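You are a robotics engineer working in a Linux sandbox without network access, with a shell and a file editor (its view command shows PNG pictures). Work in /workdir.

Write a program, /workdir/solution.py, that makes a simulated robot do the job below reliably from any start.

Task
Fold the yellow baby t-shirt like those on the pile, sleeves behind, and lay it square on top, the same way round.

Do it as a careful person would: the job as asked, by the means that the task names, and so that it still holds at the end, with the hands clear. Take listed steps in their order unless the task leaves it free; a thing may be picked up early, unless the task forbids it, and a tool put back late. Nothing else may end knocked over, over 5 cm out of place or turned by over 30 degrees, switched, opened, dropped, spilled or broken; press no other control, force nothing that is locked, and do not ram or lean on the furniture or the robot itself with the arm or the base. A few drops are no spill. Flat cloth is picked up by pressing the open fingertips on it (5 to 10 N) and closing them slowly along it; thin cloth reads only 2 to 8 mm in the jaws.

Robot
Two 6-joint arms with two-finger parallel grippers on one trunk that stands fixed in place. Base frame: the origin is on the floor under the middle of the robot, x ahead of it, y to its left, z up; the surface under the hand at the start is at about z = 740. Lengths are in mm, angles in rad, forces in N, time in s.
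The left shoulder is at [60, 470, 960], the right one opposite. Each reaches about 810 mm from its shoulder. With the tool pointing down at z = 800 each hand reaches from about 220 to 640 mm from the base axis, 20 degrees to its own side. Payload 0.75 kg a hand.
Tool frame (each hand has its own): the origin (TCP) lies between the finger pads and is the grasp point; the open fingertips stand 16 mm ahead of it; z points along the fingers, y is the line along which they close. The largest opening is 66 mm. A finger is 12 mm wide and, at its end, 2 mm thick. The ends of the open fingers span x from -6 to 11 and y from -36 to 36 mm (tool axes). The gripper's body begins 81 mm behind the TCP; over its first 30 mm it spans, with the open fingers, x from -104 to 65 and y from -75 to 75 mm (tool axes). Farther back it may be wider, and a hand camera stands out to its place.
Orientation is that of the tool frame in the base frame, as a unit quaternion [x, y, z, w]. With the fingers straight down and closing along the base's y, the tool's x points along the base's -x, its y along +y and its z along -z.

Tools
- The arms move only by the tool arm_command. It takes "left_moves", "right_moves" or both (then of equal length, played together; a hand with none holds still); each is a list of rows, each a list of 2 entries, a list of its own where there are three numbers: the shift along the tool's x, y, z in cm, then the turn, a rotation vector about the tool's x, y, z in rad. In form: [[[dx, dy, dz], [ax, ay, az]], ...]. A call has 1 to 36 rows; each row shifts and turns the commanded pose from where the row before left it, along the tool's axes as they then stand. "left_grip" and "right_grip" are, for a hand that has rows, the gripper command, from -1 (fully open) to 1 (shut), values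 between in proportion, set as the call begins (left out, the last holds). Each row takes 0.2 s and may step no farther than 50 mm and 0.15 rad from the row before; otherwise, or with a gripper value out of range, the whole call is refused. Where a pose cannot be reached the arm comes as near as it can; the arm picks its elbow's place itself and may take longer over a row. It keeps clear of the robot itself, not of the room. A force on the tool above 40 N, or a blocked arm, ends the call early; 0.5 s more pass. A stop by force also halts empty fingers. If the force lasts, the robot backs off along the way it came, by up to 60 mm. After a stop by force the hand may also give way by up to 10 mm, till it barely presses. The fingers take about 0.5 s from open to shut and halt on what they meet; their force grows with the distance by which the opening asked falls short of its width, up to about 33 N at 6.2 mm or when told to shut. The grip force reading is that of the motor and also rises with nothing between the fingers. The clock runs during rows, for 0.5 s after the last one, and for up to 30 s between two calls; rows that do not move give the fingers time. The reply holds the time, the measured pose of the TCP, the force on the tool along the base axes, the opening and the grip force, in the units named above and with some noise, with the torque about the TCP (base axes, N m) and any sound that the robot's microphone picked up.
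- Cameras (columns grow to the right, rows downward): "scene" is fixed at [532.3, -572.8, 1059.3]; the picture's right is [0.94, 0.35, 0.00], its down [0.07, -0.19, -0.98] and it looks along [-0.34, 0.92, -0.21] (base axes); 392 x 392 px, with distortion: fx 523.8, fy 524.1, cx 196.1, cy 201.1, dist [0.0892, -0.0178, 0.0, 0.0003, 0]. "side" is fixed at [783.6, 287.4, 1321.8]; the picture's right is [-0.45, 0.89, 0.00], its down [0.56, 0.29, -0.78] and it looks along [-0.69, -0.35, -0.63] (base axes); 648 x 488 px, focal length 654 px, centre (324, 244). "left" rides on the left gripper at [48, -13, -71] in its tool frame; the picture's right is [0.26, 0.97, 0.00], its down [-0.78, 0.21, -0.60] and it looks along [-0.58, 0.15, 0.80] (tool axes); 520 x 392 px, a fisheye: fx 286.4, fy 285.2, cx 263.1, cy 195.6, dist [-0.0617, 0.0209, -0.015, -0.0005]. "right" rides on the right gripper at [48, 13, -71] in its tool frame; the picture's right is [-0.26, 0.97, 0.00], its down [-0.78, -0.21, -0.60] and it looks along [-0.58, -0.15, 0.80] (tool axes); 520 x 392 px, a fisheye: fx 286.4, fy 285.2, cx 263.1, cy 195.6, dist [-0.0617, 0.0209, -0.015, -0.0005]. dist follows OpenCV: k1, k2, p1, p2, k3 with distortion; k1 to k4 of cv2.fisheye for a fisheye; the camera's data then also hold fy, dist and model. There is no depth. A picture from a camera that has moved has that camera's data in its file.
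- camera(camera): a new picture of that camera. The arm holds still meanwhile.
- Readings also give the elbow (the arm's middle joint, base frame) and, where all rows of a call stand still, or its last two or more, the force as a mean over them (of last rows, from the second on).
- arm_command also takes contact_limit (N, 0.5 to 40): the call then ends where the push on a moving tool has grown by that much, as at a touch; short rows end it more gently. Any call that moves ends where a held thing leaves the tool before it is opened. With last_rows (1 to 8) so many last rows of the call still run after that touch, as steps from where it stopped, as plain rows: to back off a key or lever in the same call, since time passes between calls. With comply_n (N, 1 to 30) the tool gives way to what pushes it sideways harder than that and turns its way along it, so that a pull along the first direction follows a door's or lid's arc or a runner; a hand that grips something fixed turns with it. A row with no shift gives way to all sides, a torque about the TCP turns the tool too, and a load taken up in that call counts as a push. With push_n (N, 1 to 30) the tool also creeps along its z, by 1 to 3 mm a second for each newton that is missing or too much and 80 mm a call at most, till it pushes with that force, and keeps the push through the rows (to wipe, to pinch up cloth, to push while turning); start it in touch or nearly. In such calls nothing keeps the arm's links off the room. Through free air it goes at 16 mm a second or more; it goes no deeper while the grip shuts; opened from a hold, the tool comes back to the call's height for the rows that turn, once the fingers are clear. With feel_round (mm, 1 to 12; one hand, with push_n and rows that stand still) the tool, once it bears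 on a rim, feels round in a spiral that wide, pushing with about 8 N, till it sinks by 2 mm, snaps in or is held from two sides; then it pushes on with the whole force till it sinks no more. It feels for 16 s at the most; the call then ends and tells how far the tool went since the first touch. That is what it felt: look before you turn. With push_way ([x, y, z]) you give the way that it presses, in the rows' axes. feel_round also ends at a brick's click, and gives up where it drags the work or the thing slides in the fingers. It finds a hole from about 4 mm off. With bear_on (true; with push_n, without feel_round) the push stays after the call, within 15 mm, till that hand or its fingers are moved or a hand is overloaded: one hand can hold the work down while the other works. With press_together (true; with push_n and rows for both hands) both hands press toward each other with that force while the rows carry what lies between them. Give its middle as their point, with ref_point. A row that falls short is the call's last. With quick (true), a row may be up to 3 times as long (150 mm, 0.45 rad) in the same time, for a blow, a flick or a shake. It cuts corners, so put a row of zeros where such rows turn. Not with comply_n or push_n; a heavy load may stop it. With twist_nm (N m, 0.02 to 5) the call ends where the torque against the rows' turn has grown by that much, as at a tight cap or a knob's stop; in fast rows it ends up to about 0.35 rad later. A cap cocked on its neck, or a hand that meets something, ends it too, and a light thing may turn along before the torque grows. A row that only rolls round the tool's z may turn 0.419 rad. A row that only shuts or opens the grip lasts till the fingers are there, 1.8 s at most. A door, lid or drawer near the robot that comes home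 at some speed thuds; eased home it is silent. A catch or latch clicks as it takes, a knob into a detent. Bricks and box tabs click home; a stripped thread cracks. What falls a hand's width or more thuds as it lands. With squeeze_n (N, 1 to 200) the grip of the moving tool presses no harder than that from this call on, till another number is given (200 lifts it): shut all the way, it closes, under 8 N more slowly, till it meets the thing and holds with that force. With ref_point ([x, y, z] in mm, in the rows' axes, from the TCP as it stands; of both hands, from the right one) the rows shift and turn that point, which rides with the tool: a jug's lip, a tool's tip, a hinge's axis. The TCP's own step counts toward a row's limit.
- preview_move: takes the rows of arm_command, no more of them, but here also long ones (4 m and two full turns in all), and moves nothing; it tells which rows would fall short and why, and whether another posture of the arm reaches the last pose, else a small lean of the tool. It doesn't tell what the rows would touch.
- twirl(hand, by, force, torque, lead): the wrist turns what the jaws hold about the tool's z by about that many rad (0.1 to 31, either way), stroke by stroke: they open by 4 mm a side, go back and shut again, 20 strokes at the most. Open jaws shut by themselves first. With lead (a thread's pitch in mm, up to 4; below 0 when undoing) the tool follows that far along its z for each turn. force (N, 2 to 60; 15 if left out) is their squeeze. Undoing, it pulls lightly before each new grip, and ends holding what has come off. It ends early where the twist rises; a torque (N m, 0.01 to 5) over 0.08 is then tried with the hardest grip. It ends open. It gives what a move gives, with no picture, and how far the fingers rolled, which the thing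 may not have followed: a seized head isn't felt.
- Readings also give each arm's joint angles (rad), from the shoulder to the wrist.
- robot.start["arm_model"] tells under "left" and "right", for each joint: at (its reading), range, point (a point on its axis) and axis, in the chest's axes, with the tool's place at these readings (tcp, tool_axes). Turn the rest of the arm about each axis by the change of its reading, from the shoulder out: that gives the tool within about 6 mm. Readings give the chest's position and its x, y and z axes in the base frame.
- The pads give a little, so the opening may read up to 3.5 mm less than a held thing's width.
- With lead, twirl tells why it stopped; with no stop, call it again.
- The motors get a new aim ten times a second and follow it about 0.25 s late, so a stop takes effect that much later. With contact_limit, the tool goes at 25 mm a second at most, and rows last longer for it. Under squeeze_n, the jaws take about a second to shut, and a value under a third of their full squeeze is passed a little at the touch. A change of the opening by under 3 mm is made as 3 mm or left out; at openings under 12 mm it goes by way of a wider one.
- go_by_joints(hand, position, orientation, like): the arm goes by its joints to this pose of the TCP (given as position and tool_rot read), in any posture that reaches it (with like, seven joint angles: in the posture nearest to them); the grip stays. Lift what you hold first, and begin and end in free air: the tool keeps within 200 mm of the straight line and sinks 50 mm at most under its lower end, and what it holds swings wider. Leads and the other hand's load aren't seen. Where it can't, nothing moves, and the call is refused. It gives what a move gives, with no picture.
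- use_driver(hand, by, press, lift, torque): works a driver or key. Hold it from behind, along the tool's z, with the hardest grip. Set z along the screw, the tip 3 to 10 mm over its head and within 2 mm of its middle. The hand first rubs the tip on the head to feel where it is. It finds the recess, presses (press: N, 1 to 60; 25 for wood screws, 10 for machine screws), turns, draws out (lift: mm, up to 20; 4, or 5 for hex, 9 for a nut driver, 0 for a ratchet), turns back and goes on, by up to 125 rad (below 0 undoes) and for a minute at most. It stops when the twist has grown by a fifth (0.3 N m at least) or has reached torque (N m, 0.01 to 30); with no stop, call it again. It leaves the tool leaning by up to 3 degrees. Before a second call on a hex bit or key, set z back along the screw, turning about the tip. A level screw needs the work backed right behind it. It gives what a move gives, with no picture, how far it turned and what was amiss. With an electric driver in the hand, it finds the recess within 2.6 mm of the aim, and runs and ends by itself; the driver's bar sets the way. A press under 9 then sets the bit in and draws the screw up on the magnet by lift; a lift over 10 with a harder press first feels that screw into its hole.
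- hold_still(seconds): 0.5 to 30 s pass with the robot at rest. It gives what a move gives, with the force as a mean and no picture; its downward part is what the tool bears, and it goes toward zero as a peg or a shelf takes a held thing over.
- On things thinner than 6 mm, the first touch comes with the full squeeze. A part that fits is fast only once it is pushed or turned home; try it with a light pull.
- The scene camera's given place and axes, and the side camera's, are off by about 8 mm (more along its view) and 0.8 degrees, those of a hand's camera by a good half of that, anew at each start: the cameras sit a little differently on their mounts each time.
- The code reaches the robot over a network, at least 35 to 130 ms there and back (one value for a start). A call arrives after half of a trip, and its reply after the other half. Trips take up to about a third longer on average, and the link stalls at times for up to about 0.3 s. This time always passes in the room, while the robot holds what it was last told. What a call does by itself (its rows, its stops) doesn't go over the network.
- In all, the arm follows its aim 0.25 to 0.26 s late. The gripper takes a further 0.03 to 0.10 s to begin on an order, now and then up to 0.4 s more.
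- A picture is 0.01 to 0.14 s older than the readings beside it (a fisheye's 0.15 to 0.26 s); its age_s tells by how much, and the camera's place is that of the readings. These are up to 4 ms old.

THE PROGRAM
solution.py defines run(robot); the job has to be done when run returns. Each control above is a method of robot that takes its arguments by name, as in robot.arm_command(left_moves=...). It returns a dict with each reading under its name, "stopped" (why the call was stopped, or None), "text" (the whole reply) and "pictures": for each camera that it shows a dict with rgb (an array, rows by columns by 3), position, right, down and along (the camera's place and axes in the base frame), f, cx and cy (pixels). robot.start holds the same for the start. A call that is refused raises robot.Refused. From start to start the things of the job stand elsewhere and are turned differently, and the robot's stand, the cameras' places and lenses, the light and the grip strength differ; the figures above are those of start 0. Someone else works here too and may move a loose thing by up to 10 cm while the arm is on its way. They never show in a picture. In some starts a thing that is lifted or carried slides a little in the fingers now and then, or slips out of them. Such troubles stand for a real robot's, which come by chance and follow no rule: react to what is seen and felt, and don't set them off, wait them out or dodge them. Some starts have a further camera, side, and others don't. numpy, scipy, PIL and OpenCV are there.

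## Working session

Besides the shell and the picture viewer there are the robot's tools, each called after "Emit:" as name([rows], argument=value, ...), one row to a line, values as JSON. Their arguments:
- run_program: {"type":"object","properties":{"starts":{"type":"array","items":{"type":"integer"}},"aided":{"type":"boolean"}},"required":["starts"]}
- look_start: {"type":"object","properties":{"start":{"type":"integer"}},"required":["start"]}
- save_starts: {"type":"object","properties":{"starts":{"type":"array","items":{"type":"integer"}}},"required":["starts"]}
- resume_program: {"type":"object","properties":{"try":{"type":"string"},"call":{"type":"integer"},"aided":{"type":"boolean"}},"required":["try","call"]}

Start 0 reads:
time: 0.0
left_position: [359.5, 213.1, 1047.6]
left_tool_rot: [0.002, 1.0, 0.007, -0.008]
left_wrist_force: [0.0, -0.6, -0.1]
left_torque: [-0.02, -0.01, -0.02]
left_opening: 65.9
left_gripper_force: 0.0
left_joint angles: [0.709, 0.133, 0.0, 1.445, 0.0, 1.587, 0.705]
left_elbow: [135.0, 406.0, 1248.9]
right_position: [330.3, -123.0, 993.0]
right_tool_rot: [-0.003, 1.0, -0.008, -0.007]
right_wrist_force: [0.5, 0.3, 1.2]
right_torque: [-0.02, -0.02, 0.01]
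right_opening: 65.9
right_gripper_force: 0.0
right_joint angles: [0.908, 0.304, 0.0, 1.388, 0.002, 1.473, 0.902]
right_elbow: [150.2, -355.1, 1229.0]
chest position: [0.0, -0.0, 959.8]
chest axes: [[1.0, -0.0002, 0.0], [0.0002, 1.0, 0.0], [0.0, 0.0, 1.0]]
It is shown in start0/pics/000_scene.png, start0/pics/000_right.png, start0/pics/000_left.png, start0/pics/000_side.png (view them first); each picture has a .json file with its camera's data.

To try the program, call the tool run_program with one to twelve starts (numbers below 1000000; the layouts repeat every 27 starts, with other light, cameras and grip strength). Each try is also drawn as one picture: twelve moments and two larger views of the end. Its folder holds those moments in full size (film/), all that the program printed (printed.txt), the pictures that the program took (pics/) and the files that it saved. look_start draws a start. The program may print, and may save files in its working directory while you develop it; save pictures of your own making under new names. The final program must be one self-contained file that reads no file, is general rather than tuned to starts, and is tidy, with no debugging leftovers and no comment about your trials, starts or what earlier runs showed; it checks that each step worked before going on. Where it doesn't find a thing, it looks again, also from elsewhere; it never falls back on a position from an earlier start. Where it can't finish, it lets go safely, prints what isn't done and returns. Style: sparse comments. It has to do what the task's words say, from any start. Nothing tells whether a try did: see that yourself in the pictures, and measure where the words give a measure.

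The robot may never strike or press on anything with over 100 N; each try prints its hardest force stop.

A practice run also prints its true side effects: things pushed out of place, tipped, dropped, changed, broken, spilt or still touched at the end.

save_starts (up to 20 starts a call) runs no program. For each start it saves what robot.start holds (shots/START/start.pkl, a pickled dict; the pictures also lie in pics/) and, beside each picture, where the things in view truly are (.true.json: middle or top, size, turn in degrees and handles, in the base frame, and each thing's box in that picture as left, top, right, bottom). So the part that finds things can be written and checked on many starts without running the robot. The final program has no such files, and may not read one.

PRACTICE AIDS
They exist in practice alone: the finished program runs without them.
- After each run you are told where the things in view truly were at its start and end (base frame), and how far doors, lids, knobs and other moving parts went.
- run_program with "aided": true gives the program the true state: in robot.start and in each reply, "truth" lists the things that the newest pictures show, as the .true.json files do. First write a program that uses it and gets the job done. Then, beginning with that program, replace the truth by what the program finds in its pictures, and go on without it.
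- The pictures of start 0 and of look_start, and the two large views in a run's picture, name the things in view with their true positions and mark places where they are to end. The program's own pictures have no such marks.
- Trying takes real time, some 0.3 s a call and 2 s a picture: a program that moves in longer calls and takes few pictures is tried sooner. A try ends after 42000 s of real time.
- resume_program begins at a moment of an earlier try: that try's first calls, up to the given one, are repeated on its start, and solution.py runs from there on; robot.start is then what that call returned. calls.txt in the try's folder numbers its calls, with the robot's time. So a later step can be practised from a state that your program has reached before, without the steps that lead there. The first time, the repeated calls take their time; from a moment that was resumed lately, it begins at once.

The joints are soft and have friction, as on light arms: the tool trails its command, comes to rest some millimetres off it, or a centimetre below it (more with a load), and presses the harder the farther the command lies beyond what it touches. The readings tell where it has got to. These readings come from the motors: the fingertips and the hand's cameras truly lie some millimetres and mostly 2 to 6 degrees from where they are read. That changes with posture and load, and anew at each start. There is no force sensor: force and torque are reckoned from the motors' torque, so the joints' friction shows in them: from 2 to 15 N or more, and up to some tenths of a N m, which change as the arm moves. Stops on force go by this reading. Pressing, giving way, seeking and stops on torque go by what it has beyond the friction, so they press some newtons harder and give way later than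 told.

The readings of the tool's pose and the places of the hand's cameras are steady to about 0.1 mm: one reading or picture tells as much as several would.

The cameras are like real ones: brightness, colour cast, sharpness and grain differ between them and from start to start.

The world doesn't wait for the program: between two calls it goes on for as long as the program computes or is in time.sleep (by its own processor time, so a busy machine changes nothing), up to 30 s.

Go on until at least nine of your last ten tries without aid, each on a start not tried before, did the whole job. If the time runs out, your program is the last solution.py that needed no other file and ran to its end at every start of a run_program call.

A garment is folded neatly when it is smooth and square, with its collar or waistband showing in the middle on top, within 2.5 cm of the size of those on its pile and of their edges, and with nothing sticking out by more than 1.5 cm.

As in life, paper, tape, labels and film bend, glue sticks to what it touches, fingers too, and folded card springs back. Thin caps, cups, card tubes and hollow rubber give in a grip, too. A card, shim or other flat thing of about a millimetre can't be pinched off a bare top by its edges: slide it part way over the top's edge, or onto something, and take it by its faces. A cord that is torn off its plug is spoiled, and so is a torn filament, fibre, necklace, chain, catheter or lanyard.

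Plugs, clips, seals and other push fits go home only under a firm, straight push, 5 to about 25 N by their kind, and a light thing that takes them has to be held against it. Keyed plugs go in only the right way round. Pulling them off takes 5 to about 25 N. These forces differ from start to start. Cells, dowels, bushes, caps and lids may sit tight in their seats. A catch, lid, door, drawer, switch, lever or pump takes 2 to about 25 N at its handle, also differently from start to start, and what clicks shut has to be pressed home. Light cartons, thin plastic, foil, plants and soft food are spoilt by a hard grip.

```bash
cd /workdir; ls -laR . | head -60; cat start0/pics/*.json; nproc; free -g; python3 -c "import cv2, numpy, scipy; print(cv2.__version__, numpy.__version__, scipy.__version__)"
```

```text
.:
total 16
drwxr-xr-x  4 agent agent 4096 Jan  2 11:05 .
drwxr-xr-x 22 root  root  4096 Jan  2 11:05 ..
drwxr-xr-x  2 agent agent 4096 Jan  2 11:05 pics
drwxr-xr-x  3 agent agent 4096 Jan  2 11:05 start0

./pics:
total 8
drwxr-xr-x 2 agent agent 4096 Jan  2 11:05 .
drwxr-xr-x 4 agent agent 4096 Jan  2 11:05 ..

./start0:
total 12
drwxr-xr-x 3 agent agent 4096 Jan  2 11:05 .
drwxr-xr-x 4 agent agent 4096 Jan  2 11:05 ..
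drwxr-xr-x 2 agent agent 4096 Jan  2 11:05 pics

./start0/pics:
total 1220
drwxr-xr-x 2 agent agent   4096 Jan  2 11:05 .
drwxr-xr-x 3 agent agent   4096 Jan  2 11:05 ..
-rw-r--r-- 1 agent agent    272 Jan  1  1970 000_left.json
-rw-r--r-- 1 agent agent 265389 Jan  1  1970 000_left.png
-rw-r--r-- 1 agent agent    275 Jan  1  1970 000_right.json
-rw-r--r-- 1 agent agent 288668 Jan  1  1970 000_right.png
-rw-r--r-- 1 agent agent    270 Jan  1  1970 000_scene.json
-rw-r--r-- 1 agent agent 229253 Jan  1  1970 000_scene.png
-rw-r--r-- 1 agent agent    196 Jan  1  1970 000_side.json
-rw-r--r-- 1 agent agent 434235 Jan  1  1970 000_side.png
{"position": [312.5, 199.6, 1119.6], "right": [-0.2538, 0.967, 0.0184], "down": [0.7861, 0.1952, 0.5864], "along": [0.5634, 0.1634, -0.8098], "f": 286.4, "cx": 263.1, "cy": 195.6, "fy": 285.2, "dist": [-0.0617, 0.0209, -0.015, -0.0005], "model": "fisheye", "age_s": 0.249}{"position": [283.1, -109.7, 1064.3], "right": [0.2508, 0.9679, -0.0187], "down": [0.7854, -0.1922, 0.5885], "along": [0.5659, -0.1623, -0.8083], "f": 286.4, "cx": 263.1, "cy": 195.6, "fy": 285.2, "dist": [-0.0617, 0.0209, -0.015, -0.0005], "model": "fisheye", "age_s": 0.23}{"position": [532.3, -572.8, 1059.3], "right": [0.9384, 0.3455, 0.0], "down": [0.0711, -0.193, -0.9786], "along": [-0.3381, 0.9184, -0.2057], "f": 523.8, "cx": 196.1, "cy": 201.1, "fy": 524.1, "dist": [0.0892, -0.0178, 0.0, 0.0003, 0], "model": "radial", "age_s": 0.074}{"position": [783.6, 287.4, 1321.8], "right": [-0.4538, 0.8911, 0.0], "down": [0.5628, 0.2866, -0.7754], "along": [-0.6909, -0.3518, -0.6315], "f": 654.2, "cx": 324.0, "cy": 244.0, "age_s": 0.077}2
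               total        used        free      shared  buff/cache   available
Mem:               3           0           3           0           0           3
Swap:              0           0           0
4.12.0 2.3.5 1.16.1
```

View /workdir/start0/pics/000_scene.png

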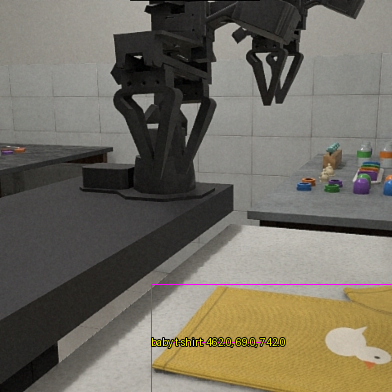

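View /workdir/start0/pics/000_side.png

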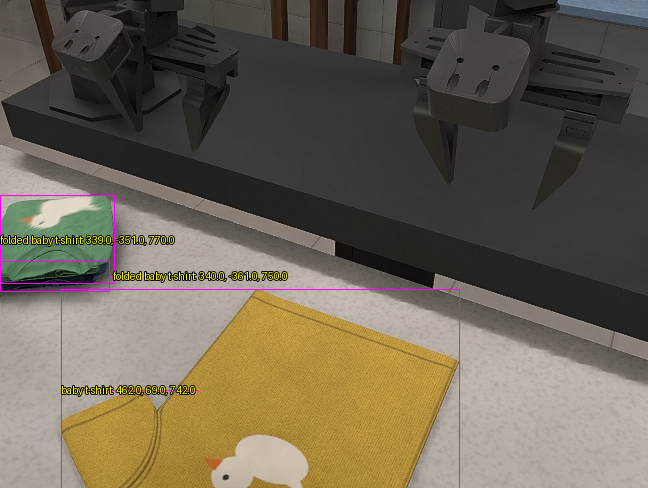

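View /workdir/start0/pics/000_left.png

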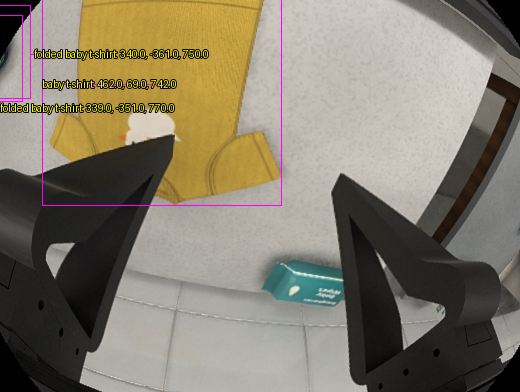

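View /workdir/start0/pics/000_right.png

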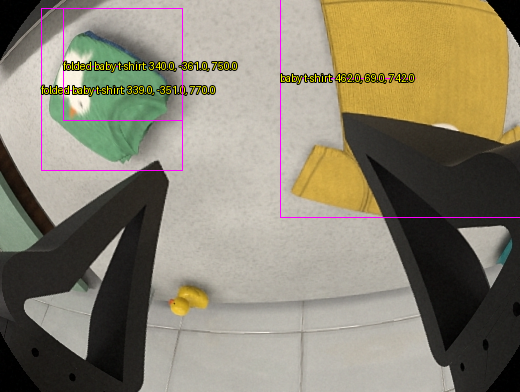

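Emit:
save_starts(starts=[0,1,2,3,4,5,6,7,8,9,10,11,12,13,14,15,16,17,18,19])

```text
shots/0: start.pkl, pics/000_scene.true.json, pics/000_right.true.json, pics/000_left.true.json, pics/000_side.true.json
shots/1: start.pkl, pics/000_scene.true.json, pics/000_right.true.json, pics/000_left.true.json, pics/000_side.true.json
shots/2: start.pkl, pics/000_scene.true.json, pics/000_right.true.json, pics/000_left.true.json, pics/000_side.true.json
shots/3: start.pkl, pics/000_scene.true.json, pics/000_right.true.json, pics/000_left.true.json, pics/000_side.true.json
shots/4: start.pkl, pics/000_scene.true.json, pics/000_right.true.json, pics/000_left.true.json, pics/000_side.true.json
shots/5: start.pkl, pics/000_scene.true.json, pics/000_right.true.json, pics/000_left.true.json, pics/000_side.true.json
shots/6: start.pkl, pics/000_scene.true.json, pics/000_right.true.json, pics/000_left.true.json, pics/000_side.true.json
shots/7: start.pkl, pics/000_scene.true.json, pics/000_right.true.json, pics/000_left.true.json, pics/000_side.true.json
shots/8: start.pkl, pics/000_scene.true.json, pics/000_right.true.json, pics/000_left.true.json, pics/000_side.true.json
shots/9: start.pkl, pics/000_scene.true.json, pics/000_right.true.json, pics/000_left.true.json, pics/000_side.true.json
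shots/10: start.pkl, pics/000_scene.true.json, pics/000_right.true.json, pics/000_left.true.json, pics/000_side.true.json
shots/11: start.pkl, pics/000_scene.true.json, pics/000_right.true.json, pics/000_left.true.json, pics/000_side.true.json
shots/12: start.pkl, pics/000_scene.true.json, pics/000_right.true.json, pics/000_left.true.json, pics/000_side.true.json
shots/13: start.pkl, pics/000_scene.true.json, pics/000_right.true.json, pics/000_left.true.json, pics/000_side.true.json
shots/14: start.pkl, pics/000_scene.true.json, pics/000_right.true.json, pics/000_left.true.json, pics/000_side.true.json
shots/15: start.pkl, pics/000_scene.true.json, pics/000_right.true.json, pics/000_left.true.json, pics/000_side.true.json
shots/16: start.pkl, pics/000_scene.true.json, pics/000_right.true.json, pics/000_left.true.json, pics/000_side.true.json
shots/17: start.pkl, pics/000_scene.true.json, pics/000_right.true.json, pics/000_left.true.json, pics/000_side.true.json
shots/18: start.pkl, pics/000_scene.true.json, pics/000_right.true.json, pics/000_left.true.json, pics/000_side.true.json
shots/19: start.pkl, pics/000_scene.true.json, pics/000_right.true.json, pics/000_left.true.json, pics/000_side.true.json
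```

Emit:
look_start(start=1)

```text
time: 0.0
left_position: [277.2, 81.7, 1053.9]
left_tool_rot: [0.003, 1.0, 0.01, -0.005]
left_wrist_force: [1.0, 0.0, 0.1]
left_torque: [0.03, 0.01, -0.01]
left_opening: 65.9
left_gripper_force: 0.1
left_joint angles: [1.059, 0.319, 0.0, 1.161, 0.002, 1.684, 1.054]
left_elbow: [134.0, 339.0, 1225.8]
right_position: [313.9, -162.2, 1055.4]
right_tool_rot: [-0.002, 1.0, -0.008, -0.007]
right_wrist_force: [-0.7, 0.1, 0.2]
right_torque: [-0.02, 0.03, -0.03]
right_opening: 65.9
right_gripper_force: 0.1
right_joint angles: [0.881, 0.148, 0.0, 1.398, 0.0, 1.616, 0.876]
right_elbow: [126.1, -390.0, 1248.2]
chest position: [-0.0, 0.0, 960.2]
chest axes: [[1.0, -0.0002, 0.0], [0.0002, 1.0, 0.0], [0.0, 0.0, 1.0]]
pictures: runs/002_start1/pics/000_scene.png, runs/002_start1/pics/000_right.png, runs/002_start1/pics/000_left.png, runs/002_start1/pics/000_side.png
```

Emit:
save_starts(starts=[20,21,22,23,24,25,26,27,28,29])

```text
shots/20: start.pkl, pics/000_scene.true.json, pics/000_right.true.json, pics/000_left.true.json, pics/000_side.true.json
shots/21: start.pkl, pics/000_scene.true.json, pics/000_right.true.json, pics/000_left.true.json, pics/000_side.true.json
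shots/22: start.pkl, pics/000_scene.true.json, pics/000_right.true.json, pics/000_left.true.json, pics/000_side.true.json
shots/23: start.pkl, pics/000_scene.true.json, pics/000_right.true.json, pics/000_left.true.json, pics/000_side.true.json
shots/24: start.pkl, pics/000_scene.true.json, pics/000_right.true.json, pics/000_left.true.json, pics/000_side.true.json
shots/25: start.pkl, pics/000_scene.true.json, pics/000_right.true.json, pics/000_left.true.json, pics/000_side.true.json
shots/26: start.pkl, pics/000_scene.true.json, pics/000_right.true.json, pics/000_left.true.json, pics/000_side.true.json
shots/27: start.pkl, pics/000_scene.true.json, pics/000_right.true.json, pics/000_left.true.json, pics/000_side.true.json
shots/28: start.pkl, pics/000_scene.true.json, pics/000_right.true.json, pics/000_left.true.json, pics/000_side.true.json
shots/29: start.pkl, pics/000_scene.true.json, pics/000_right.true.json, pics/000_left.true.json, pics/000_side.true.json
```

```bash
cd /workdir; ls shots/0 shots/0/pics; for c in scene right left side; do cat shots/0/pics/000_$c.true.json; echo; done; python3 -c "
import pickle
s=pickle.load(open('shots/0/start.pkl','rb'))
for k,v in s.items():
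    if k=='pictures':
        for c,p in v.items(): print(c,{a:(b.shape if a=='rgb' else b) for a,b in p.items()})
    else: print(k,v)
"
```

```text
shots/0:
pics
start.pkl

shots/0/pics:
000_left.json
000_left.png
000_left.true.json
000_right.json
000_right.png
000_right.true.json
000_scene.json
000_scene.png
000_scene.true.json
000_side.json
000_side.png
000_side.true.json
{"time_s": 0.0, "things": [{"name": "baby t-shirt", "centre": [462.0, 69.0, 742.0], "corners": [[554.0, -138.0, 743.0], [544.0, 280.0, 743.0], [276.0, 199.0, 742.0], [283.0, -70.0, 744.0]], "top_z": 749.0, "own_corners": [[276.0, 199.0, 742.0], [283.0, -70.0, 744.0], [554.0, -138.0, 743.0], [544.0, 280.0, 743.0]], "lies_open": 1.0, "neck": [622.0, 73.0, 742.0], "box": [151, 284, 399, 404]}, {"name": "folded baby t-shirt", "centre": [339.0, -351.0, 770.0], "size": [163.0, 178.0, 20.0], "yaw": -54.0, "tilt": 0, "foot_top_z": [760.0, 780.0]}, {"name": "folded baby t-shirt", "centre": [340.0, -361.0, 750.0], "size": [163.0, 178.0, 20.0], "yaw": -57.0, "tilt": 0, "foot_top_z": [738.0, 762.0]}]}
{"time_s": 0.0, "things": [{"name": "baby t-shirt", "centre": [462.0, 69.0, 742.0], "corners": [[554.0, -138.0, 743.0], [544.0, 280.0, 743.0], [276.0, 199.0, 742.0], [283.0, -70.0, 744.0]], "top_z": 749.0, "own_corners": [[276.0, 199.0, 742.0], [283.0, -70.0, 744.0], [554.0, -138.0, 743.0], [544.0, 280.0, 743.0]], "lies_open": 1.0, "neck": [622.0, 73.0, 742.0], "box": [280, -65, 550, 217]}, {"name": "folded baby t-shirt", "centre": [339.0, -351.0, 770.0], "size": [163.0, 178.0, 20.0], "yaw": -54.0, "tilt": 0, "foot_top_z": [760.0, 780.0], "box": [41, 8, 182, 170]}, {"name": "folded baby t-shirt", "centre": [340.0, -361.0, 750.0], "size": [163.0, 178.0, 20.0], "yaw": -57.0, "tilt": 0, "foot_top_z": [738.0, 762.0],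 "box": [63, 8, 182, 120]}]}
{"time_s": 0.0, "things": [{"name": "baby t-shirt", "centre": [462.0, 69.0, 742.0], "corners": [[554.0, -138.0, 743.0], [544.0, 280.0, 743.0], [276.0, 199.0, 742.0], [283.0, -70.0, 744.0]], "top_z": 749.0, "own_corners": [[276.0, 199.0, 742.0], [283.0, -70.0, 744.0], [554.0, -138.0, 743.0], [544.0, 280.0, 743.0]], "lies_open": 1.0, "neck": [622.0, 73.0, 742.0], "box": [42, -36, 281, 205]}, {"name": "folded baby t-shirt", "centre": [339.0, -351.0, 770.0], "size": [163.0, 178.0, 20.0], "yaw": -54.0, "tilt": 0, "foot_top_z": [760.0, 780.0], "box": [-25, 15, 22, 101]}, {"name": "folded baby t-shirt", "centre": [340.0, -361.0, 750.0], "size": [163.0, 178.0, 20.0], "yaw": -57.0, "tilt": 0, "foot_top_z": [738.0, 762.0], "box": [-24, 5, 30, 98]}]}
{"time_s": 0.0, "things": [{"name": "baby t-shirt", "centre": [462.0, 69.0, 742.0], "corners": [[554.0, -138.0, 743.0], [544.0, 280.0, 743.0], [276.0, 199.0, 742.0], [283.0, -70.0, 744.0]], "top_z": 749.0, "own_corners": [[276.0, 199.0, 742.0], [283.0, -70.0, 744.0], [554.0, -138.0, 743.0], [544.0, 280.0, 743.0]], "lies_open": 1.0, "neck": [622.0, 73.0, 742.0], "box": [61, 289, 459, 488]}, {"name": "folded baby t-shirt", "centre": [339.0, -351.0, 770.0], "size": [163.0, 178.0, 20.0], "yaw": -54.0, "tilt": 0, "foot_top_z": [760.0, 780.0], "box": [0, 195, 114, 283]}, {"name": "folded baby t-shirt", "centre": [340.0, -361.0, 750.0], "size": [163.0, 178.0, 20.0], "yaw": -57.0, "tilt": 0, "foot_top_z": [738.0, 762.0], "box": [0, 261, 109, 291]}]}
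stopped None
text time: 0.0
left_position: [359.5, 213.1, 1047.6]
left_tool_rot: [0.002, 1.0, 0.007, -0.008]
left_wrist_force: [0.0, -0.6, -0.1]
left_torque: [-0.02, -0.01, -0.02]
left_opening: 65.9
left_gripper_force: 0.0
left_joint angles: [0.709, 0.133, 0.0, 1.445, 0.0, 1.587, 0.705]
left_elbow: [135.0, 406.0, 1248.9]
right_position: [330.3, -123.0, 993.0]
right_tool_rot: [-0.003, 1.0, -0.008, -0.007]
right_wrist_force: [0.5, 0.3, 1.2]
right_torque: [-0.02, -0.02, 0.01]
right_opening: 65.9
right_gripper_force: 0.0
right_joint angles: [0.908, 0.304, 0.0, 1.388, 0.002, 1.473, 0.902]
right_elbow: [150.2, -355.1, 1229.0]
chest position: [0.0, -0.0, 959.8]
chest axes: [[1.0, -0.0002, 0.0], [0.0002, 1.0, 0.0], [0.0, 0.0, 1.0]]
time 0.0
left_position [359.5, 213.1, 1047.6]
left_tool_rot [0.002, 1.0, 0.007, -0.008]
left_wrist_force [0.0, -0.6, -0.1]
left_torque [-0.02, -0.01, -0.02]
left_opening 65.9
left_gripper_force 0.0
left_joint angles [0.709, 0.133, 0.0, 1.445, 0.0, 1.587, 0.705]
left_elbow [135.0, 406.0, 1248.9]
right_position [330.3, -123.0, 993.0]
right_tool_rot [-0.003, 1.0, -0.008, -0.007]
right_wrist_force [0.5, 0.3, 1.2]
right_torque [-0.02, -0.02, 0.01]
right_opening 65.9
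right_gripper_force 0.0
right_joint angles [0.908, 0.304, 0.0, 1.388, 0.002, 1.473, 0.902]
right_elbow [150.2, -355.1, 1229.0]
chest position [0.0, -0.0, 959.8]
chest axes [[1.0, -0.0002, 0.0], [0.0002, 1.0, 0.0], [0.0, 0.0, 1.0]]
scene {'position': array([ 532.3, -572.8, 1059.3]), 'right': array([0.9384, 0.3455, 0.    ]), 'down': array([ 0.0711, -0.193 , -0.9786]), 'along': array([-0.3381,  0.9184, -0.2057]), 'f': 523.8, 'cx': 196.1, 'cy': 201.1, 'fy': 524.1, 'dist': array([ 0.0892, -0.0178,  0.    ,  0.0003,  0.    ]), 'model': 'radial', 'age_s': 0.074, 'rgb': (392, 392, 3)}
right {'position': array([ 283.1, -109.7, 1064.3]), 'right': array([ 0.2508,  0.9679, -0.0187]), 'down': array([ 0.7854, -0.1922,  0.5885]), 'along': array([ 0.5659, -0.1623, -0.8083]), 'f': 286.4, 'cx': 263.1, 'cy': 195.6, 'fy': 285.2, 'dist': array([-0.0617,  0.0209, -0.015 , -0.0005]), 'model': 'fisheye', 'age_s': 0.23, 'rgb': (392, 520, 3)}
left {'position': array([ 312.5,  199.6, 1119.6]), 'right': array([-0.2538,  0.967 ,  0.0184]), 'down': array([0.7861, 0.1952, 0.5864]), 'along': array([ 0.5634,  0.1634, -0.8098]), 'f': 286.4, 'cx': 263.1, 'cy': 195.6, 'fy': 285.2, 'dist': array([-0.0617,  0.0209, -0.015 , -0.0005]), 'model': 'fisheye', 'age_s': 0.249, 'rgb': (392, 520, 3)}
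side {'position': array([ 783.6,  287.4, 1321.8]), 'right': array([-0.4538,  0.8911,  0.    ]), 'down': array([ 0.5628,  0.2866, -0.7754]), 'along': array([-0.6909, -0.3518, -0.6315]), 'f': 654.2, 'cx': 324.0, 'cy': 244.0, 'age_s': 0.077, 'rgb': (488, 648, 3)}
arm_model {'left': {'at': [0.70843, 0.13317, 0.0, 1.44478, 0.0007, 1.58581, 0.70494], 'range': [[-3.05433, 3.05433], [-1.81514, 1.22173], [0.0, 0.0], [0.03491, 3.10669], [-3.05433, 3.05433], [-1.8326, 2.19911], [-3.05433, 3.05433]], 'point': [[60.0, 470.0, -48.1], [60.0, 470.0, 0.0], [60.0, 470.0, 0.0], [135.1, 405.7, 289.4], [286.9, 275.5, 288.0], [362.9, 210.5, 287.3], [361.1, 211.9, 182.6]], 'axis': [[0.0, 0.0, -1.0], [0.6507, 0.7594, 0.0], [0.0, 0.0, 0.0], [0.6507, 0.7594, 0.0], [-0.7593, 0.6507, 0.0072], [0.6507, 0.7594, -0.0007], [0.0173, -0.014, 0.9998]], 'slides': [False, False, False, False, False, False, False], 'tcp': [359.5, 213.3, 87.6], 'tool_axes': [[-0.9999, 0.0027, 0.0166], [0.0029, 0.9999, 0.0139], [-0.0165, 0.014, -0.9998]]}, 'right': {'at': [0.90809, 0.30334, 0.0, 1.38701, 0.00192, 1.47271, 0.90234], 'range': [[-3.05433, 3.05433], [-1.81514, 1.22173], [0.0, 0.0], [0.03491, 3.10669], [-3.05433, 3.05433], [-1.8326, 2.19911], [-3.05433, 3.05433]], 'point': [[60.0, -470.0, -48.0], [60.0, -470.0, 0.0], [60.0, -470.0, 0.0], [150.1, -354.6, 268.5], [272.3, -198.0, 244.7], [333.4, -119.8, 232.7], [331.8, -121.4, 128.0]], 'axis': [[0.0, 0.0, 1.0], [-0.7883, 0.6153, 0.0], [0.0, 0.0, 0.0], [-0.7883, 0.6153, 0.0], [0.6109, 0.7827, -0.1193], [-0.7882, 0.6155, 0.0019], [-0.0147, -0.0158, -0.9998]], 'slides': [False, False, False, False, False, False, False], 'tcp': [330.5, -122.9, 33.1], 'tool_axes': [[-0.9999, -0.0046, 0.014], [-0.0048, 0.9999, -0.0157], [-0.0139, -0.0158, -0.9998]]}}
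```

```bash
cd /workdir; python3 -c "
import json,glob,pickle,numpy as np
for i in range(30):
    things={}
    for f in glob.glob(f'shots/{i}/pics/*.true.json'):
        for t in json.load(open(f))['things']:
            t.pop('box',None)
            things[(t['name'],tuple(t['centre']))]=t
    s=pickle.load(open(f'shots/{i}/start.pkl','rb'))
    print('==',i,list(s['pictures']),s['left_position'],s['right_position'],s['chest position'])
    for t in things.values():
        if t['name']=='baby t-shirt':
            c=np.array(t['own_corners']);n=np.array(t['neck']);h=(c[0]+c[1])/2
            d=n-h
            print('  shirt',t['centre'],'hemw %.0f span %.0f len %.0f ang %.0f'%(np.linalg.norm(c[0]-c[1]),np.linalg.norm(c[2]-c[3]),np.linalg.norm(d),np.degrees(np.arctan2(d[1],d[0]))),'hem',h,'neck',n,t['top_z'],t['lies_open'])
        else: print('  ',t)
"
```

```text
== 0 ['scene', 'right', 'left', 'side'] [359.5, 213.1, 1047.6] [330.3, -123.0, 993.0] [0.0, -0.0, 959.8]
  shirt [462.0, 69.0, 742.0] hemw 269 span 418 len 343 ang 1 hem [279.5  64.5 743. ] neck [622.  73. 742.] 749.0 1.0
   {'name': 'folded baby t-shirt', 'centre': [339.0, -351.0, 770.0], 'size': [163.0, 178.0, 20.0], 'yaw': -54.0, 'tilt': 0, 'foot_top_z': [760.0, 780.0]}
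   {'name': 'folded baby t-shirt', 'centre': [340.0, -361.0, 750.0], 'size': [163.0, 178.0, 20.0], 'yaw': -57.0, 'tilt': 0, 'foot_top_z': [738.0, 762.0]}
== 1 ['scene', 'right', 'left', 'side'] [277.2, 81.7, 1053.9] [313.9, -162.2, 1055.4] [-0.0, 0.0, 960.2]
  shirt [380.0, 33.0, 742.0] hemw 269 span 418 len 343 ang 9 hem [199.5   6.  743. ] neck [539.  58. 742.] 749.0 1.0
   {'name': 'folded baby t-shirt', 'centre': [438.0, -334.0, 770.0], 'size': [163.0, 178.0, 20.0], 'yaw': -95.0, 'tilt': 0, 'foot_top_z': [760.0, 780.0]}
   {'name': 'folded baby t-shirt', 'centre': [434.0, -347.0, 750.0], 'size': [163.0, 178.0, 20.0], 'yaw': -97.0, 'tilt': 0, 'foot_top_z': [738.0, 762.0]}
== 2 ['scene', 'right', 'left', 'side'] [260.7, 126.0, 1071.0] [390.5, -143.6, 966.8] [-0.2, 0.1, 960.1]
  shirt [409.0, -41.0, 742.0] hemw 269 span 418 len 343 ang -0 hem [226.5 -39.5 743. ] neck [569. -42. 742.] 749.0 1.0
   {'name': 'folded baby t-shirt', 'centre': [337.0, -366.0, 770.0], 'size': [163.0, 178.0, 20.0], 'yaw': -61.0, 'tilt': 0, 'foot_top_z': [760.0, 780.0]}
   {'name': 'folded baby t-shirt', 'centre': [337.0, -372.0, 750.0], 'size': [163.0, 178.0, 20.0], 'yaw': -64.0, 'tilt': 0, 'foot_top_z': [738.0, 762.0]}
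== 3 ['scene', 'right', 'left', 'side'] [347.9, 60.3, 996.6] [416.7, -387.8, 990.5] [0.1, 0.3, 960.0]
  shirt [433.0, -56.0, 742.0] hemw 268 span 418 len 343 ang -4 hem [251. -45. 743.] neck [593. -66. 742.] 749.0 1.0
   {'name': 'folded baby t-shirt', 'centre': [326.0, -397.0, 770.0], 'size': [163.0, 178.0, 20.0], 'yaw': -80.0, 'tilt': 0, 'foot_top_z': [760.0, 780.0]}
   {'name': 'folded baby t-shirt', 'centre': [326.0, -401.0, 750.0], 'size': [163.0, 178.0, 20.0], 'yaw': -83.0, 'tilt': 0, 'foot_top_z': [738.0, 762.0]}
== 4 ['scene', 'right', 'left', 'side'] [368.1, 246.9, 987.2] [329.3, -126.3, 992.8] [-0.0, 0.2, 960.1]
  shirt [441.0, 34.0, 742.0] hemw 269 span 418 len 342 ang -2 hem [259.   41.5 743. ] neck [601.  27. 742.] 749.0 1.0
   {'name': 'folded baby t-shirt', 'centre': [477.0, -348.0, 770.0], 'size': [163.0, 178.0, 20.0], 'yaw': -72.0, 'tilt': 0, 'foot_top_z': [760.0, 780.0]}
   {'name': 'folded baby t-shirt', 'centre': [477.0, -351.0, 750.0], 'size': [163.0, 178.0, 20.0], 'yaw': -75.0, 'tilt': 0, 'foot_top_z': [738.0, 762.0]}
== 5 ['scene', 'right', 'left', 'side'] [348.8, 52.4, 968.4] [454.5, -290.4, 995.2] [-0.1, 0.1, 960.0]
  shirt [449.0, -51.0, 742.0] hemw 269 span 418 len 343 ang 0 hem [266.5 -51.5 743. ] neck [609. -51. 742.] 749.0 1.0
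   {'name': 'folded baby t-shirt', 'centre': [443.0, -514.0, 770.0], 'size': [163.0, 178.0, 20.0], 'yaw': -66.0, 'tilt': 0, 'foot_top_z': [760.0, 780.0]}
   {'name': 'folded baby t-shirt', 'centre': [443.0, -517.0, 750.0], 'size': [163.0, 178.0, 20.0], 'yaw': -68.0, 'tilt': 0, 'foot_top_z': [738.0, 762.0]}
== 6 ['scene', 'right', 'left', 'side'] [283.6, 57.3, 1069.3] [341.9, -240.2, 1020.7] [0.1, -0.1, 960.1]
  shirt [472.0, -38.0, 742.0] hemw 269 span 418 len 342 ang 10 hem [292.5 -68.5 743. ] neck [630. -12. 742.] 749.0 1.0
   {'name': 'folded baby t-shirt', 'centre': [422.0, -416.0, 770.0], 'size': [163.0, 178.0, 20.0], 'yaw': -94.0, 'tilt': 0, 'foot_top_z': [760.0, 780.0]}
   {'name': 'folded baby t-shirt', 'centre': [418.0, -429.0, 750.0], 'size': [163.0, 178.0, 20.0], 'yaw': -97.0, 'tilt': 0, 'foot_top_z': [738.0, 762.0]}
== 7 ['scene', 'right', 'left', 'side'] [376.7, 346.4, 1029.6] [286.9, -17.5, 1054.4] [-0.0, 0.1, 960.2]
  shirt [392.0, 67.0, 742.0] hemw 269 span 418 len 343 ang -0 hem [209.5  67.5 743. ] neck [552.  66. 742.] 749.0 1.0
   {'name': 'folded baby t-shirt', 'centre': [324.0, -273.0, 770.0], 'size': [163.0, 178.0, 20.0], 'yaw': -114.0, 'tilt': 0, 'foot_top_z': [760.0, 780.0]}
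   {'name': 'folded baby t-shirt', 'centre': [317.0, -283.0, 750.0], 'size': [163.0, 178.0, 20.0], 'yaw': -117.0, 'tilt': 0, 'foot_top_z': [738.0, 762.0]}
== 8 ['scene', 'right', 'left', 'side'] [320.7, 150.6, 1031.5] [324.2, -140.4, 1032.4] [-0.0, -0.1, 960.1]
  shirt [392.0, 10.0, 742.0] hemw 269 span 418 len 343 ang 6 hem [210.5  -8.  743. ] neck [552.  27. 742.] 749.0 1.0
   {'name': 'folded baby t-shirt', 'centre': [449.0, -419.0, 770.0], 'size': [163.0, 178.0, 20.0], 'yaw': -106.0, 'tilt': 0, 'foot_top_z': [760.0, 780.0]}
   {'name': 'folded baby t-shirt', 'centre': [443.0, -434.0, 750.0], 'size': [163.0, 178.0, 20.0], 'yaw': -108.0, 'tilt': 0, 'foot_top_z': [738.0, 762.0]}
== 9 ['scene', 'right', 'left', 'side'] [348.2, 56.1, 1019.3] [390.6, -276.0, 999.6] [-0.0, -0.1, 960.0]
  shirt [393.0, -4.0, 742.0] hemw 269 span 418 len 343 ang 11 hem [215. -40. 743.] neck [551.  27. 742.] 749.0 1.0
   {'name': 'folded baby t-shirt', 'centre': [401.0, -439.0, 770.0], 'size': [163.0, 178.0, 20.0], 'yaw': -122.0, 'tilt': 0, 'foot_top_z': [760.0, 780.0]}
   {'name': 'folded baby t-shirt', 'centre': [393.0, -444.0, 750.0], 'size': [163.0, 178.0, 20.0], 'yaw': -125.0, 'tilt': 0, 'foot_top_z': [738.0, 762.0]}
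== 10 ['scene', 'right', 'left', 'side'] [343.9, 76.8, 995.7] [366.5, -198.7, 1040.8] [0.0, -0.0, 960.1]
  shirt [431.0, -110.0, 742.0] hemw 270 span 418 len 344 ang 11 hem [ 252.5 -144.5  743. ] neck [590. -80. 742.] 749.0 1.0
   {'name': 'folded baby t-shirt', 'centre': [438.0, -453.0, 770.0], 'size': [163.0, 178.0, 20.0], 'yaw': -79.0, 'tilt': 0, 'foot_top_z': [760.0, 780.0]}
   {'name': 'folded baby t-shirt', 'centre': [438.0, -456.0, 750.0], 'size': [163.0, 178.0, 20.0], 'yaw': -81.0, 'tilt': 0, 'foot_top_z': [738.0, 762.0]}
== 11 ['scene', 'right', 'left', 'side'] [417.1, 262.3, 1023.4] [342.9, -77.5, 996.0] [-0.0, 0.1, 960.0]
  shirt [414.0, 14.0, 742.0] hemw 269 span 418 len 342 ang -1 hem [232.   18.5 743. ] neck [574.  10. 742.] 749.0 1.0
   {'name': 'folded baby t-shirt', 'centre': [405.0, -369.0, 770.0], 'size': [163.0, 178.0, 20.0], 'yaw': -97.0, 'tilt': 0, 'foot_top_z': [760.0, 780.0]}
   {'name': 'folded baby t-shirt', 'centre': [401.0, -383.0, 750.0], 'size': [163.0, 178.0, 20.0], 'yaw': -100.0, 'tilt': 0, 'foot_top_z': [738.0, 762.0]}
   {'name': 'pack of baby wipes', 'centre': [730.0, 430.0, 766.0], 'size': [215.0, 112.0, 53.0], 'yaw': -96.0, 'tilt': 0, 'foot_top_z': [740.0, 793.0]}
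== 12 ['scene', 'right', 'left', 'side'] [311.5, 167.6, 1041.3] [397.4, -122.5, 967.5] [-0.0, 0.1, 960.1]
  shirt [450.0, 64.0, 742.0] hemw 269 span 418 len 343 ang -10 hem [271.5  96.5 743. ] neck [609.  36. 742.] 749.0 1.0
   {'name': 'folded baby t-shirt', 'centre': [463.0, -338.0, 770.0], 'size': [163.0, 178.0, 20.0], 'yaw': -92.0, 'tilt': 0, 'foot_top_z': [760.0, 780.0]}
   {'name': 'folded baby t-shirt', 'centre': [460.0, -350.0, 750.0], 'size': [163.0, 178.0, 20.0], 'yaw': -95.0, 'tilt': 0, 'foot_top_z': [738.0, 762.0]}
== 13 ['scene', 'right', 'left', 'side'] [382.2, 166.5, 973.6] [368.4, -196.2, 1019.5] [0.1, 0.1, 960.1]
  shirt [445.0, -11.0, 742.0] hemw 269 span 419 len 344 ang 6 hem [263.5 -30.5 743. ] neck [605.   7. 742.] 749.0 1.0
   {'name': 'folded baby t-shirt', 'centre': [467.0, -398.0, 770.0], 'size': [163.0, 178.0, 20.0], 'yaw': -100.0, 'tilt': 0, 'foot_top_z': [760.0, 780.0]}
   {'name': 'folded baby t-shirt', 'centre': [462.0, -414.0, 750.0], 'size': [163.0, 178.0, 20.0], 'yaw': -103.0, 'tilt': 0, 'foot_top_z': [738.0, 762.0]}
== 14 ['scene', 'right', 'left', 'side'] [289.4, 7.3, 1070.3] [367.7, -375.0, 1031.2] [-0.1, -0.1, 960.1]
  shirt [384.0, -84.0, 742.0] hemw 269 span 417 len 343 ang -8 hem [203.5 -57.  743. ] neck [ 543. -107.  742.] 749.0 1.0
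   {'name': 'folded baby t-shirt', 'centre': [456.0, -505.0, 770.0], 'size': [163.0, 178.0, 20.0], 'yaw': -119.0, 'tilt': 0, 'foot_top_z': [760.0, 780.0]}
   {'name': 'folded baby t-shirt', 'centre': [449.0, -512.0, 750.0], 'size': [163.0, 178.0, 20.0], 'yaw': -121.0, 'tilt': 0, 'foot_top_z': [738.0, 762.0]}
== 15 ['scene', 'right', 'left', 'side'] [436.3, 267.8, 965.1] [273.8, -92.8, 1064.3] [-0.1, -0.0, 960.2]
  shirt [438.0, 43.0, 742.0] hemw 269 span 418 len 343 ang -14 hem [262.   87.5 743. ] neck [595.   4. 742.] 749.0 1.0
   {'name': 'folded baby t-shirt', 'centre': [381.0, -260.0, 770.0], 'size': [163.0, 178.0, 20.0], 'yaw': -109.0, 'tilt': 0, 'foot_top_z': [760.0, 780.0]}
   {'name': 'folded baby t-shirt', 'centre': [375.0, -273.0, 750.0], 'size': [163.0, 178.0, 20.0], 'yaw': -112.0, 'tilt': 0, 'foot_top_z': [738.0, 762.0]}
   {'name': 'pack of baby wipes', 'centre': [780.0, 430.0, 766.0], 'size': [215.0, 112.0, 53.0], 'yaw': -96.0, 'tilt': 0, 'foot_top_z': [740.0, 793.0]}
== 16 ['scene', 'right', 'left', 'side'] [283.1, 59.5, 1062.4] [396.5, -220.7, 985.3] [0.0, -0.0, 960.0]
  shirt [416.0, -45.0, 742.0] hemw 269 span 417 len 343 ang 19 hem [ 244.5 -103.5  743. ] neck [569.   7. 742.] 749.0 1.0
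   {'name': 'folded baby t-shirt', 'centre': [421.0, -414.0, 770.0], 'size': [163.0, 178.0, 20.0], 'yaw': -111.0, 'tilt': 0, 'foot_top_z': [760.0, 780.0]}
   {'name': 'folded baby t-shirt', 'centre': [415.0, -426.0, 750.0], 'size': [163.0, 178.0, 20.0], 'yaw': -113.0, 'tilt': 0, 'foot_top_z': [738.0, 762.0]}
== 17 ['scene', 'right', 'left', 'side'] [400.4, 117.1, 965.8] [367.4, -198.6, 1035.3] [-0.0, -0.0, 960.1]
  shirt [397.0, -93.0, 742.0] hemw 269 span 418 len 343 ang 1 hem [214.5 -97.5 743. ] neck [557. -89. 742.] 751.0 1.0
   {'name': 'folded baby t-shirt', 'centre': [390.0, -401.0, 770.0], 'size': [163.0, 178.0, 20.0], 'yaw': -51.0, 'tilt': 0, 'foot_top_z': [760.0, 780.0]}
   {'name': 'folded baby t-shirt', 'centre': [391.0, -411.0, 750.0], 'size': [163.0, 178.0, 20.0], 'yaw': -54.0, 'tilt': 0, 'foot_top_z': [738.0, 762.0]}
   {'name': 'pack of baby wipes', 'centre': [730.0, 330.0, 766.0], 'size': [215.0, 112.0, 53.0], 'yaw': -96.0, 'tilt': 0, 'foot_top_z': [740.0, 793.0]}
== 18 ['scene', 'right', 'left', 'side'] [352.1, 225.0, 1038.2] [330.5, -123.7, 1001.0] [-0.2, -0.0, 960.1]
  shirt [406.0, 21.0, 742.0] hemw 270 span 418 len 343 ang 16 hem [231.5 -29.5 743. ] neck [561.  65. 742.] 749.0 1.0
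   {'name': 'folded baby t-shirt', 'centre': [462.0, -306.0, 770.0], 'size': [163.0, 178.0, 20.0], 'yaw': -66.0, 'tilt': 0, 'foot_top_z': [760.0, 780.0]}
   {'name': 'folded baby t-shirt', 'centre': [463.0, -309.0, 750.0], 'size': [163.0, 178.0, 20.0], 'yaw': -68.0, 'tilt': 0, 'foot_top_z': [738.0, 762.0]}
== 19 ['scene', 'right', 'left', 'side'] [342.4, 85.8, 977.9] [423.3, -291.4, 972.0] [0.0, -0.2, 959.9]
  shirt [498.0, -95.0, 742.0] hemw 270 span 418 len 343 ang 4 hem [ 316.  -107.5  743. ] neck [658. -83. 742.] 749.0 1.0
   {'name': 'folded baby t-shirt', 'centre': [460.0, -364.0, 770.0], 'size': [163.0, 178.0, 20.0], 'yaw': -109.0, 'tilt': 0, 'foot_top_z': [760.0, 780.0]}
   {'name': 'folded baby t-shirt', 'centre': [454.0, -378.0, 750.0], 'size': [163.0, 178.0, 20.0], 'yaw': -112.0, 'tilt': 0, 'foot_top_z': [738.0, 762.0]}
== 20 ['scene', 'right', 'left', 'side'] [342.4, 87.4, 1016.1] [426.9, -364.6, 1072.7] [0.0, -0.1, 960.1]
  shirt [457.0, -86.0, 742.0] hemw 270 span 418 len 343 ang 17 hem [ 283. -139.  743.] neck [611. -39. 742.] 749.0 1.0
   {'name': 'folded baby t-shirt', 'centre': [518.0, -491.0, 770.0], 'size': [163.0, 178.0, 20.0], 'yaw': -87.0, 'tilt': 0, 'foot_top_z': [760.0, 780.0]}
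   {'name': 'folded baby t-shirt', 'centre': [516.0, -499.0, 750.0], 'size': [163.0, 178.0, 20.0], 'yaw': -90.0, 'tilt': 0, 'foot_top_z': [738.0, 762.0]}
== 21 ['scene', 'right', 'left', 'side'] [338.4, 245.3, 1038.1] [349.2, -34.1, 978.5] [-0.1, -0.1, 960.0]
  shirt [469.0, 124.0, 742.0] hemw 269 span 417 len 343 ang 2 hem [286.5 116.5 743. ] neck [629. 130. 742.] 749.0 1.0
   {'name': 'folded baby t-shirt', 'centre': [386.0, -266.0, 770.0], 'size': [163.0, 178.0, 20.0], 'yaw': -49.0, 'tilt': 0, 'foot_top_z': [760.0, 780.0]}
   {'name': 'folded baby t-shirt', 'centre': [387.0, -276.0, 750.0], 'size': [163.0, 178.0, 20.0], 'yaw': -52.0, 'tilt': 0, 'foot_top_z': [738.0, 762.0]}
== 22 ['scene', 'right', 'left', 'side'] [366.0, 270.4, 1075.0] [347.2, -51.9, 1011.2] [-0.1, 0.1, 960.1]
  shirt [381.0, 123.0, 742.0] hemw 270 span 418 len 343 ang 7 hem [199.5 103.  743. ] neck [540. 142. 742.] 749.0 1.0
   {'name': 'folded baby t-shirt', 'centre': [322.0, -308.0, 770.0], 'size': [163.0, 178.0, 20.0], 'yaw': -75.0, 'tilt': 0, 'foot_top_z': [760.0, 780.0]}
   {'name': 'folded baby t-shirt', 'centre': [322.0, -312.0, 750.0], 'size': [163.0, 178.0, 20.0], 'yaw': -78.0, 'tilt': 0, 'foot_top_z': [738.0, 762.0]}
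== 23 ['scene', 'right', 'left', 'side'] [340.1, 243.5, 1061.7] [340.0, -89.6, 1014.7] [-0.1, 0.0, 960.0]
  shirt [480.0, 113.0, 742.0] hemw 269 span 418 len 342 ang -1 hem [298.  115.5 743. ] neck [640. 110. 742.] 749.0 1.0
   {'name': 'folded baby t-shirt', 'centre': [417.0, -300.0, 770.0], 'size': [163.0, 178.0, 20.0], 'yaw': -72.0, 'tilt': 0, 'foot_top_z': [760.0, 780.0]}
   {'name': 'folded baby t-shirt', 'centre': [417.0, -303.0, 750.0], 'size': [163.0, 178.0, 20.0], 'yaw': -74.0, 'tilt': 0, 'foot_top_z': [738.0, 762.0]}
== 24 ['scene', 'right', 'left', 'side'] [339.4, 97.1, 993.4] [344.1, -236.9, 1035.4] [-0.1, -0.1, 960.0]
  shirt [449.0, -60.0, 742.0] hemw 269 span 419 len 343 ang 26 hem [ 286. -139.  743.] neck [594.  11. 742.] 749.0 1.0
   {'name': 'folded baby t-shirt', 'centre': [344.0, -444.0, 770.0], 'size': [163.0, 178.0, 20.0], 'yaw': -96.0, 'tilt': 0, 'foot_top_z': [760.0, 780.0]}
   {'name': 'folded baby t-shirt', 'centre': [339.0, -458.0, 750.0], 'size': [163.0, 178.0, 20.0], 'yaw': -99.0, 'tilt': 0, 'foot_top_z': [738.0, 762.0]}
== 25 ['scene', 'right', 'left', 'side'] [386.4, 156.5, 970.9] [387.9, -150.5, 965.2] [0.0, 0.0, 959.8]
  shirt [449.0, -59.0, 742.0] hemw 269 span 417 len 343 ang 10 hem [270.  -90.5 743. ] neck [608. -32. 742.] 749.0 1.0
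   {'name': 'folded baby t-shirt', 'centre': [324.0, -404.0, 770.0], 'size': [163.0, 178.0, 20.0], 'yaw': -100.0, 'tilt': 0, 'foot_top_z': [760.0, 780.0]}
   {'name': 'folded baby t-shirt', 'centre': [319.0, -420.0, 750.0], 'size': [163.0, 178.0, 20.0], 'yaw': -102.0, 'tilt': 0, 'foot_top_z': [738.0, 762.0]}
== 26 ['scene', 'right', 'left', 'side'] [314.2, 163.8, 1072.0] [320.4, -149.0, 1004.3] [0.1, 0.0, 960.1]
  shirt [404.0, -45.0, 742.0] hemw 269 span 418 len 343 ang 2 hem [221.5 -51.5 743. ] neck [564. -39. 742.] 749.0 1.0
   {'name': 'folded baby t-shirt', 'centre': [470.0, -391.0, 770.0], 'size': [163.0, 178.0, 20.0], 'yaw': -70.0, 'tilt': 0, 'foot_top_z': [760.0, 780.0]}
   {'name': 'folded baby t-shirt', 'centre': [470.0, -394.0, 750.0], 'size': [163.0, 178.0, 20.0], 'yaw': -72.0, 'tilt': 0, 'foot_top_z': [738.0, 762.0]}
== 27 ['scene', 'right', 'left', 'side'] [305.4, 179.4, 1071.3] [343.1, -75.2, 967.4] [0.0, 0.0, 960.0]
  shirt [462.0, 69.0, 742.0] hemw 269 span 418 len 343 ang 1 hem [279.5  64.5 743. ] neck [622.  73. 742.] 749.0 1.0
   {'name': 'folded baby t-shirt', 'centre': [339.0, -351.0, 770.0], 'size': [163.0, 178.0, 20.0], 'yaw': -54.0, 'tilt': 0, 'foot_top_z': [760.0, 780.0]}
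   {'name': 'folded baby t-shirt', 'centre': [340.0, -361.0, 750.0], 'size': [163.0, 178.0, 20.0], 'yaw': -57.0, 'tilt': 0, 'foot_top_z': [738.0, 762.0]}
== 28 ['scene', 'right', 'left', 'side'] [376.9, 179.3, 988.3] [264.2, -118.0, 1066.7] [-0.1, 0.1, 960.1]
  shirt [380.0, 34.0, 742.0] hemw 269 span 418 len 343 ang 9 hem [199.5   6.  743. ] neck [539.  58. 742.] 749.0 1.0
   {'name': 'folded baby t-shirt', 'centre': [438.0, -334.0, 770.0], 'size': [163.0, 178.0, 20.0], 'yaw': -95.0, 'tilt': 0, 'foot_top_z': [760.0, 780.0]}
   {'name': 'folded baby t-shirt', 'centre': [434.0, -347.0, 750.0], 'size': [163.0, 178.0, 20.0], 'yaw': -97.0, 'tilt': 0, 'foot_top_z': [738.0, 762.0]}
== 29 ['scene', 'right', 'left', 'side'] [369.8, 193.5, 1021.9] [332.0, -118.6, 1003.4] [-0.1, -0.0, 959.8]
  shirt [409.0, -41.0, 742.0] hemw 269 span 418 len 343 ang -0 hem [226.5 -39.5 743. ] neck [569. -42. 742.] 749.0 1.0
   {'name': 'folded baby t-shirt', 'centre': [337.0, -366.0, 770.0], 'size': [163.0, 178.0, 20.0], 'yaw': -61.0, 'tilt': 0, 'foot_top_z': [760.0, 780.0]}
   {'name': 'folded baby t-shirt', 'centre': [337.0, -372.0, 750.0], 'size': [163.0, 178.0, 20.0], 'yaw': -64.0, 'tilt': 0, 'foot_top_z': [738.0, 762.0]}
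```

```bash
cd /workdir; mkdir -p dev; cat > dev/mont.py <<'E'
import cv2,numpy as np,pickle,sys
def mont(ids,out):
    rows=[]
    for i in ids:
        s=pickle.load(open(f'shots/{i}/start.pkl','rb'))
        r=[]
        for c in ['scene','side','right','left']:
            if c in s['pictures']:
                im=s['pictures'][c]['rgb'][:,:,::-1].copy()
                im=cv2.resize(im,(400,300),interpolation=cv2.INTER_AREA)
            else: im=np.zeros((300,400,3),np.uint8)
            cv2.putText(im,f'{i} {c}',(5,20),0,0.6,(0,0,255),2)
            r.append(im)
        rows.append(np.hstack(r))
    cv2.imwrite(out,np.vstack(rows))
mont([1,2,3,4,5],'dev/m1.png');mont([6,7,8,9,10],'dev/m2.png');mont([11,12,13,14,15],'dev/m3.png')
E
python3 dev/mont.py
```

```text
(no output)
```

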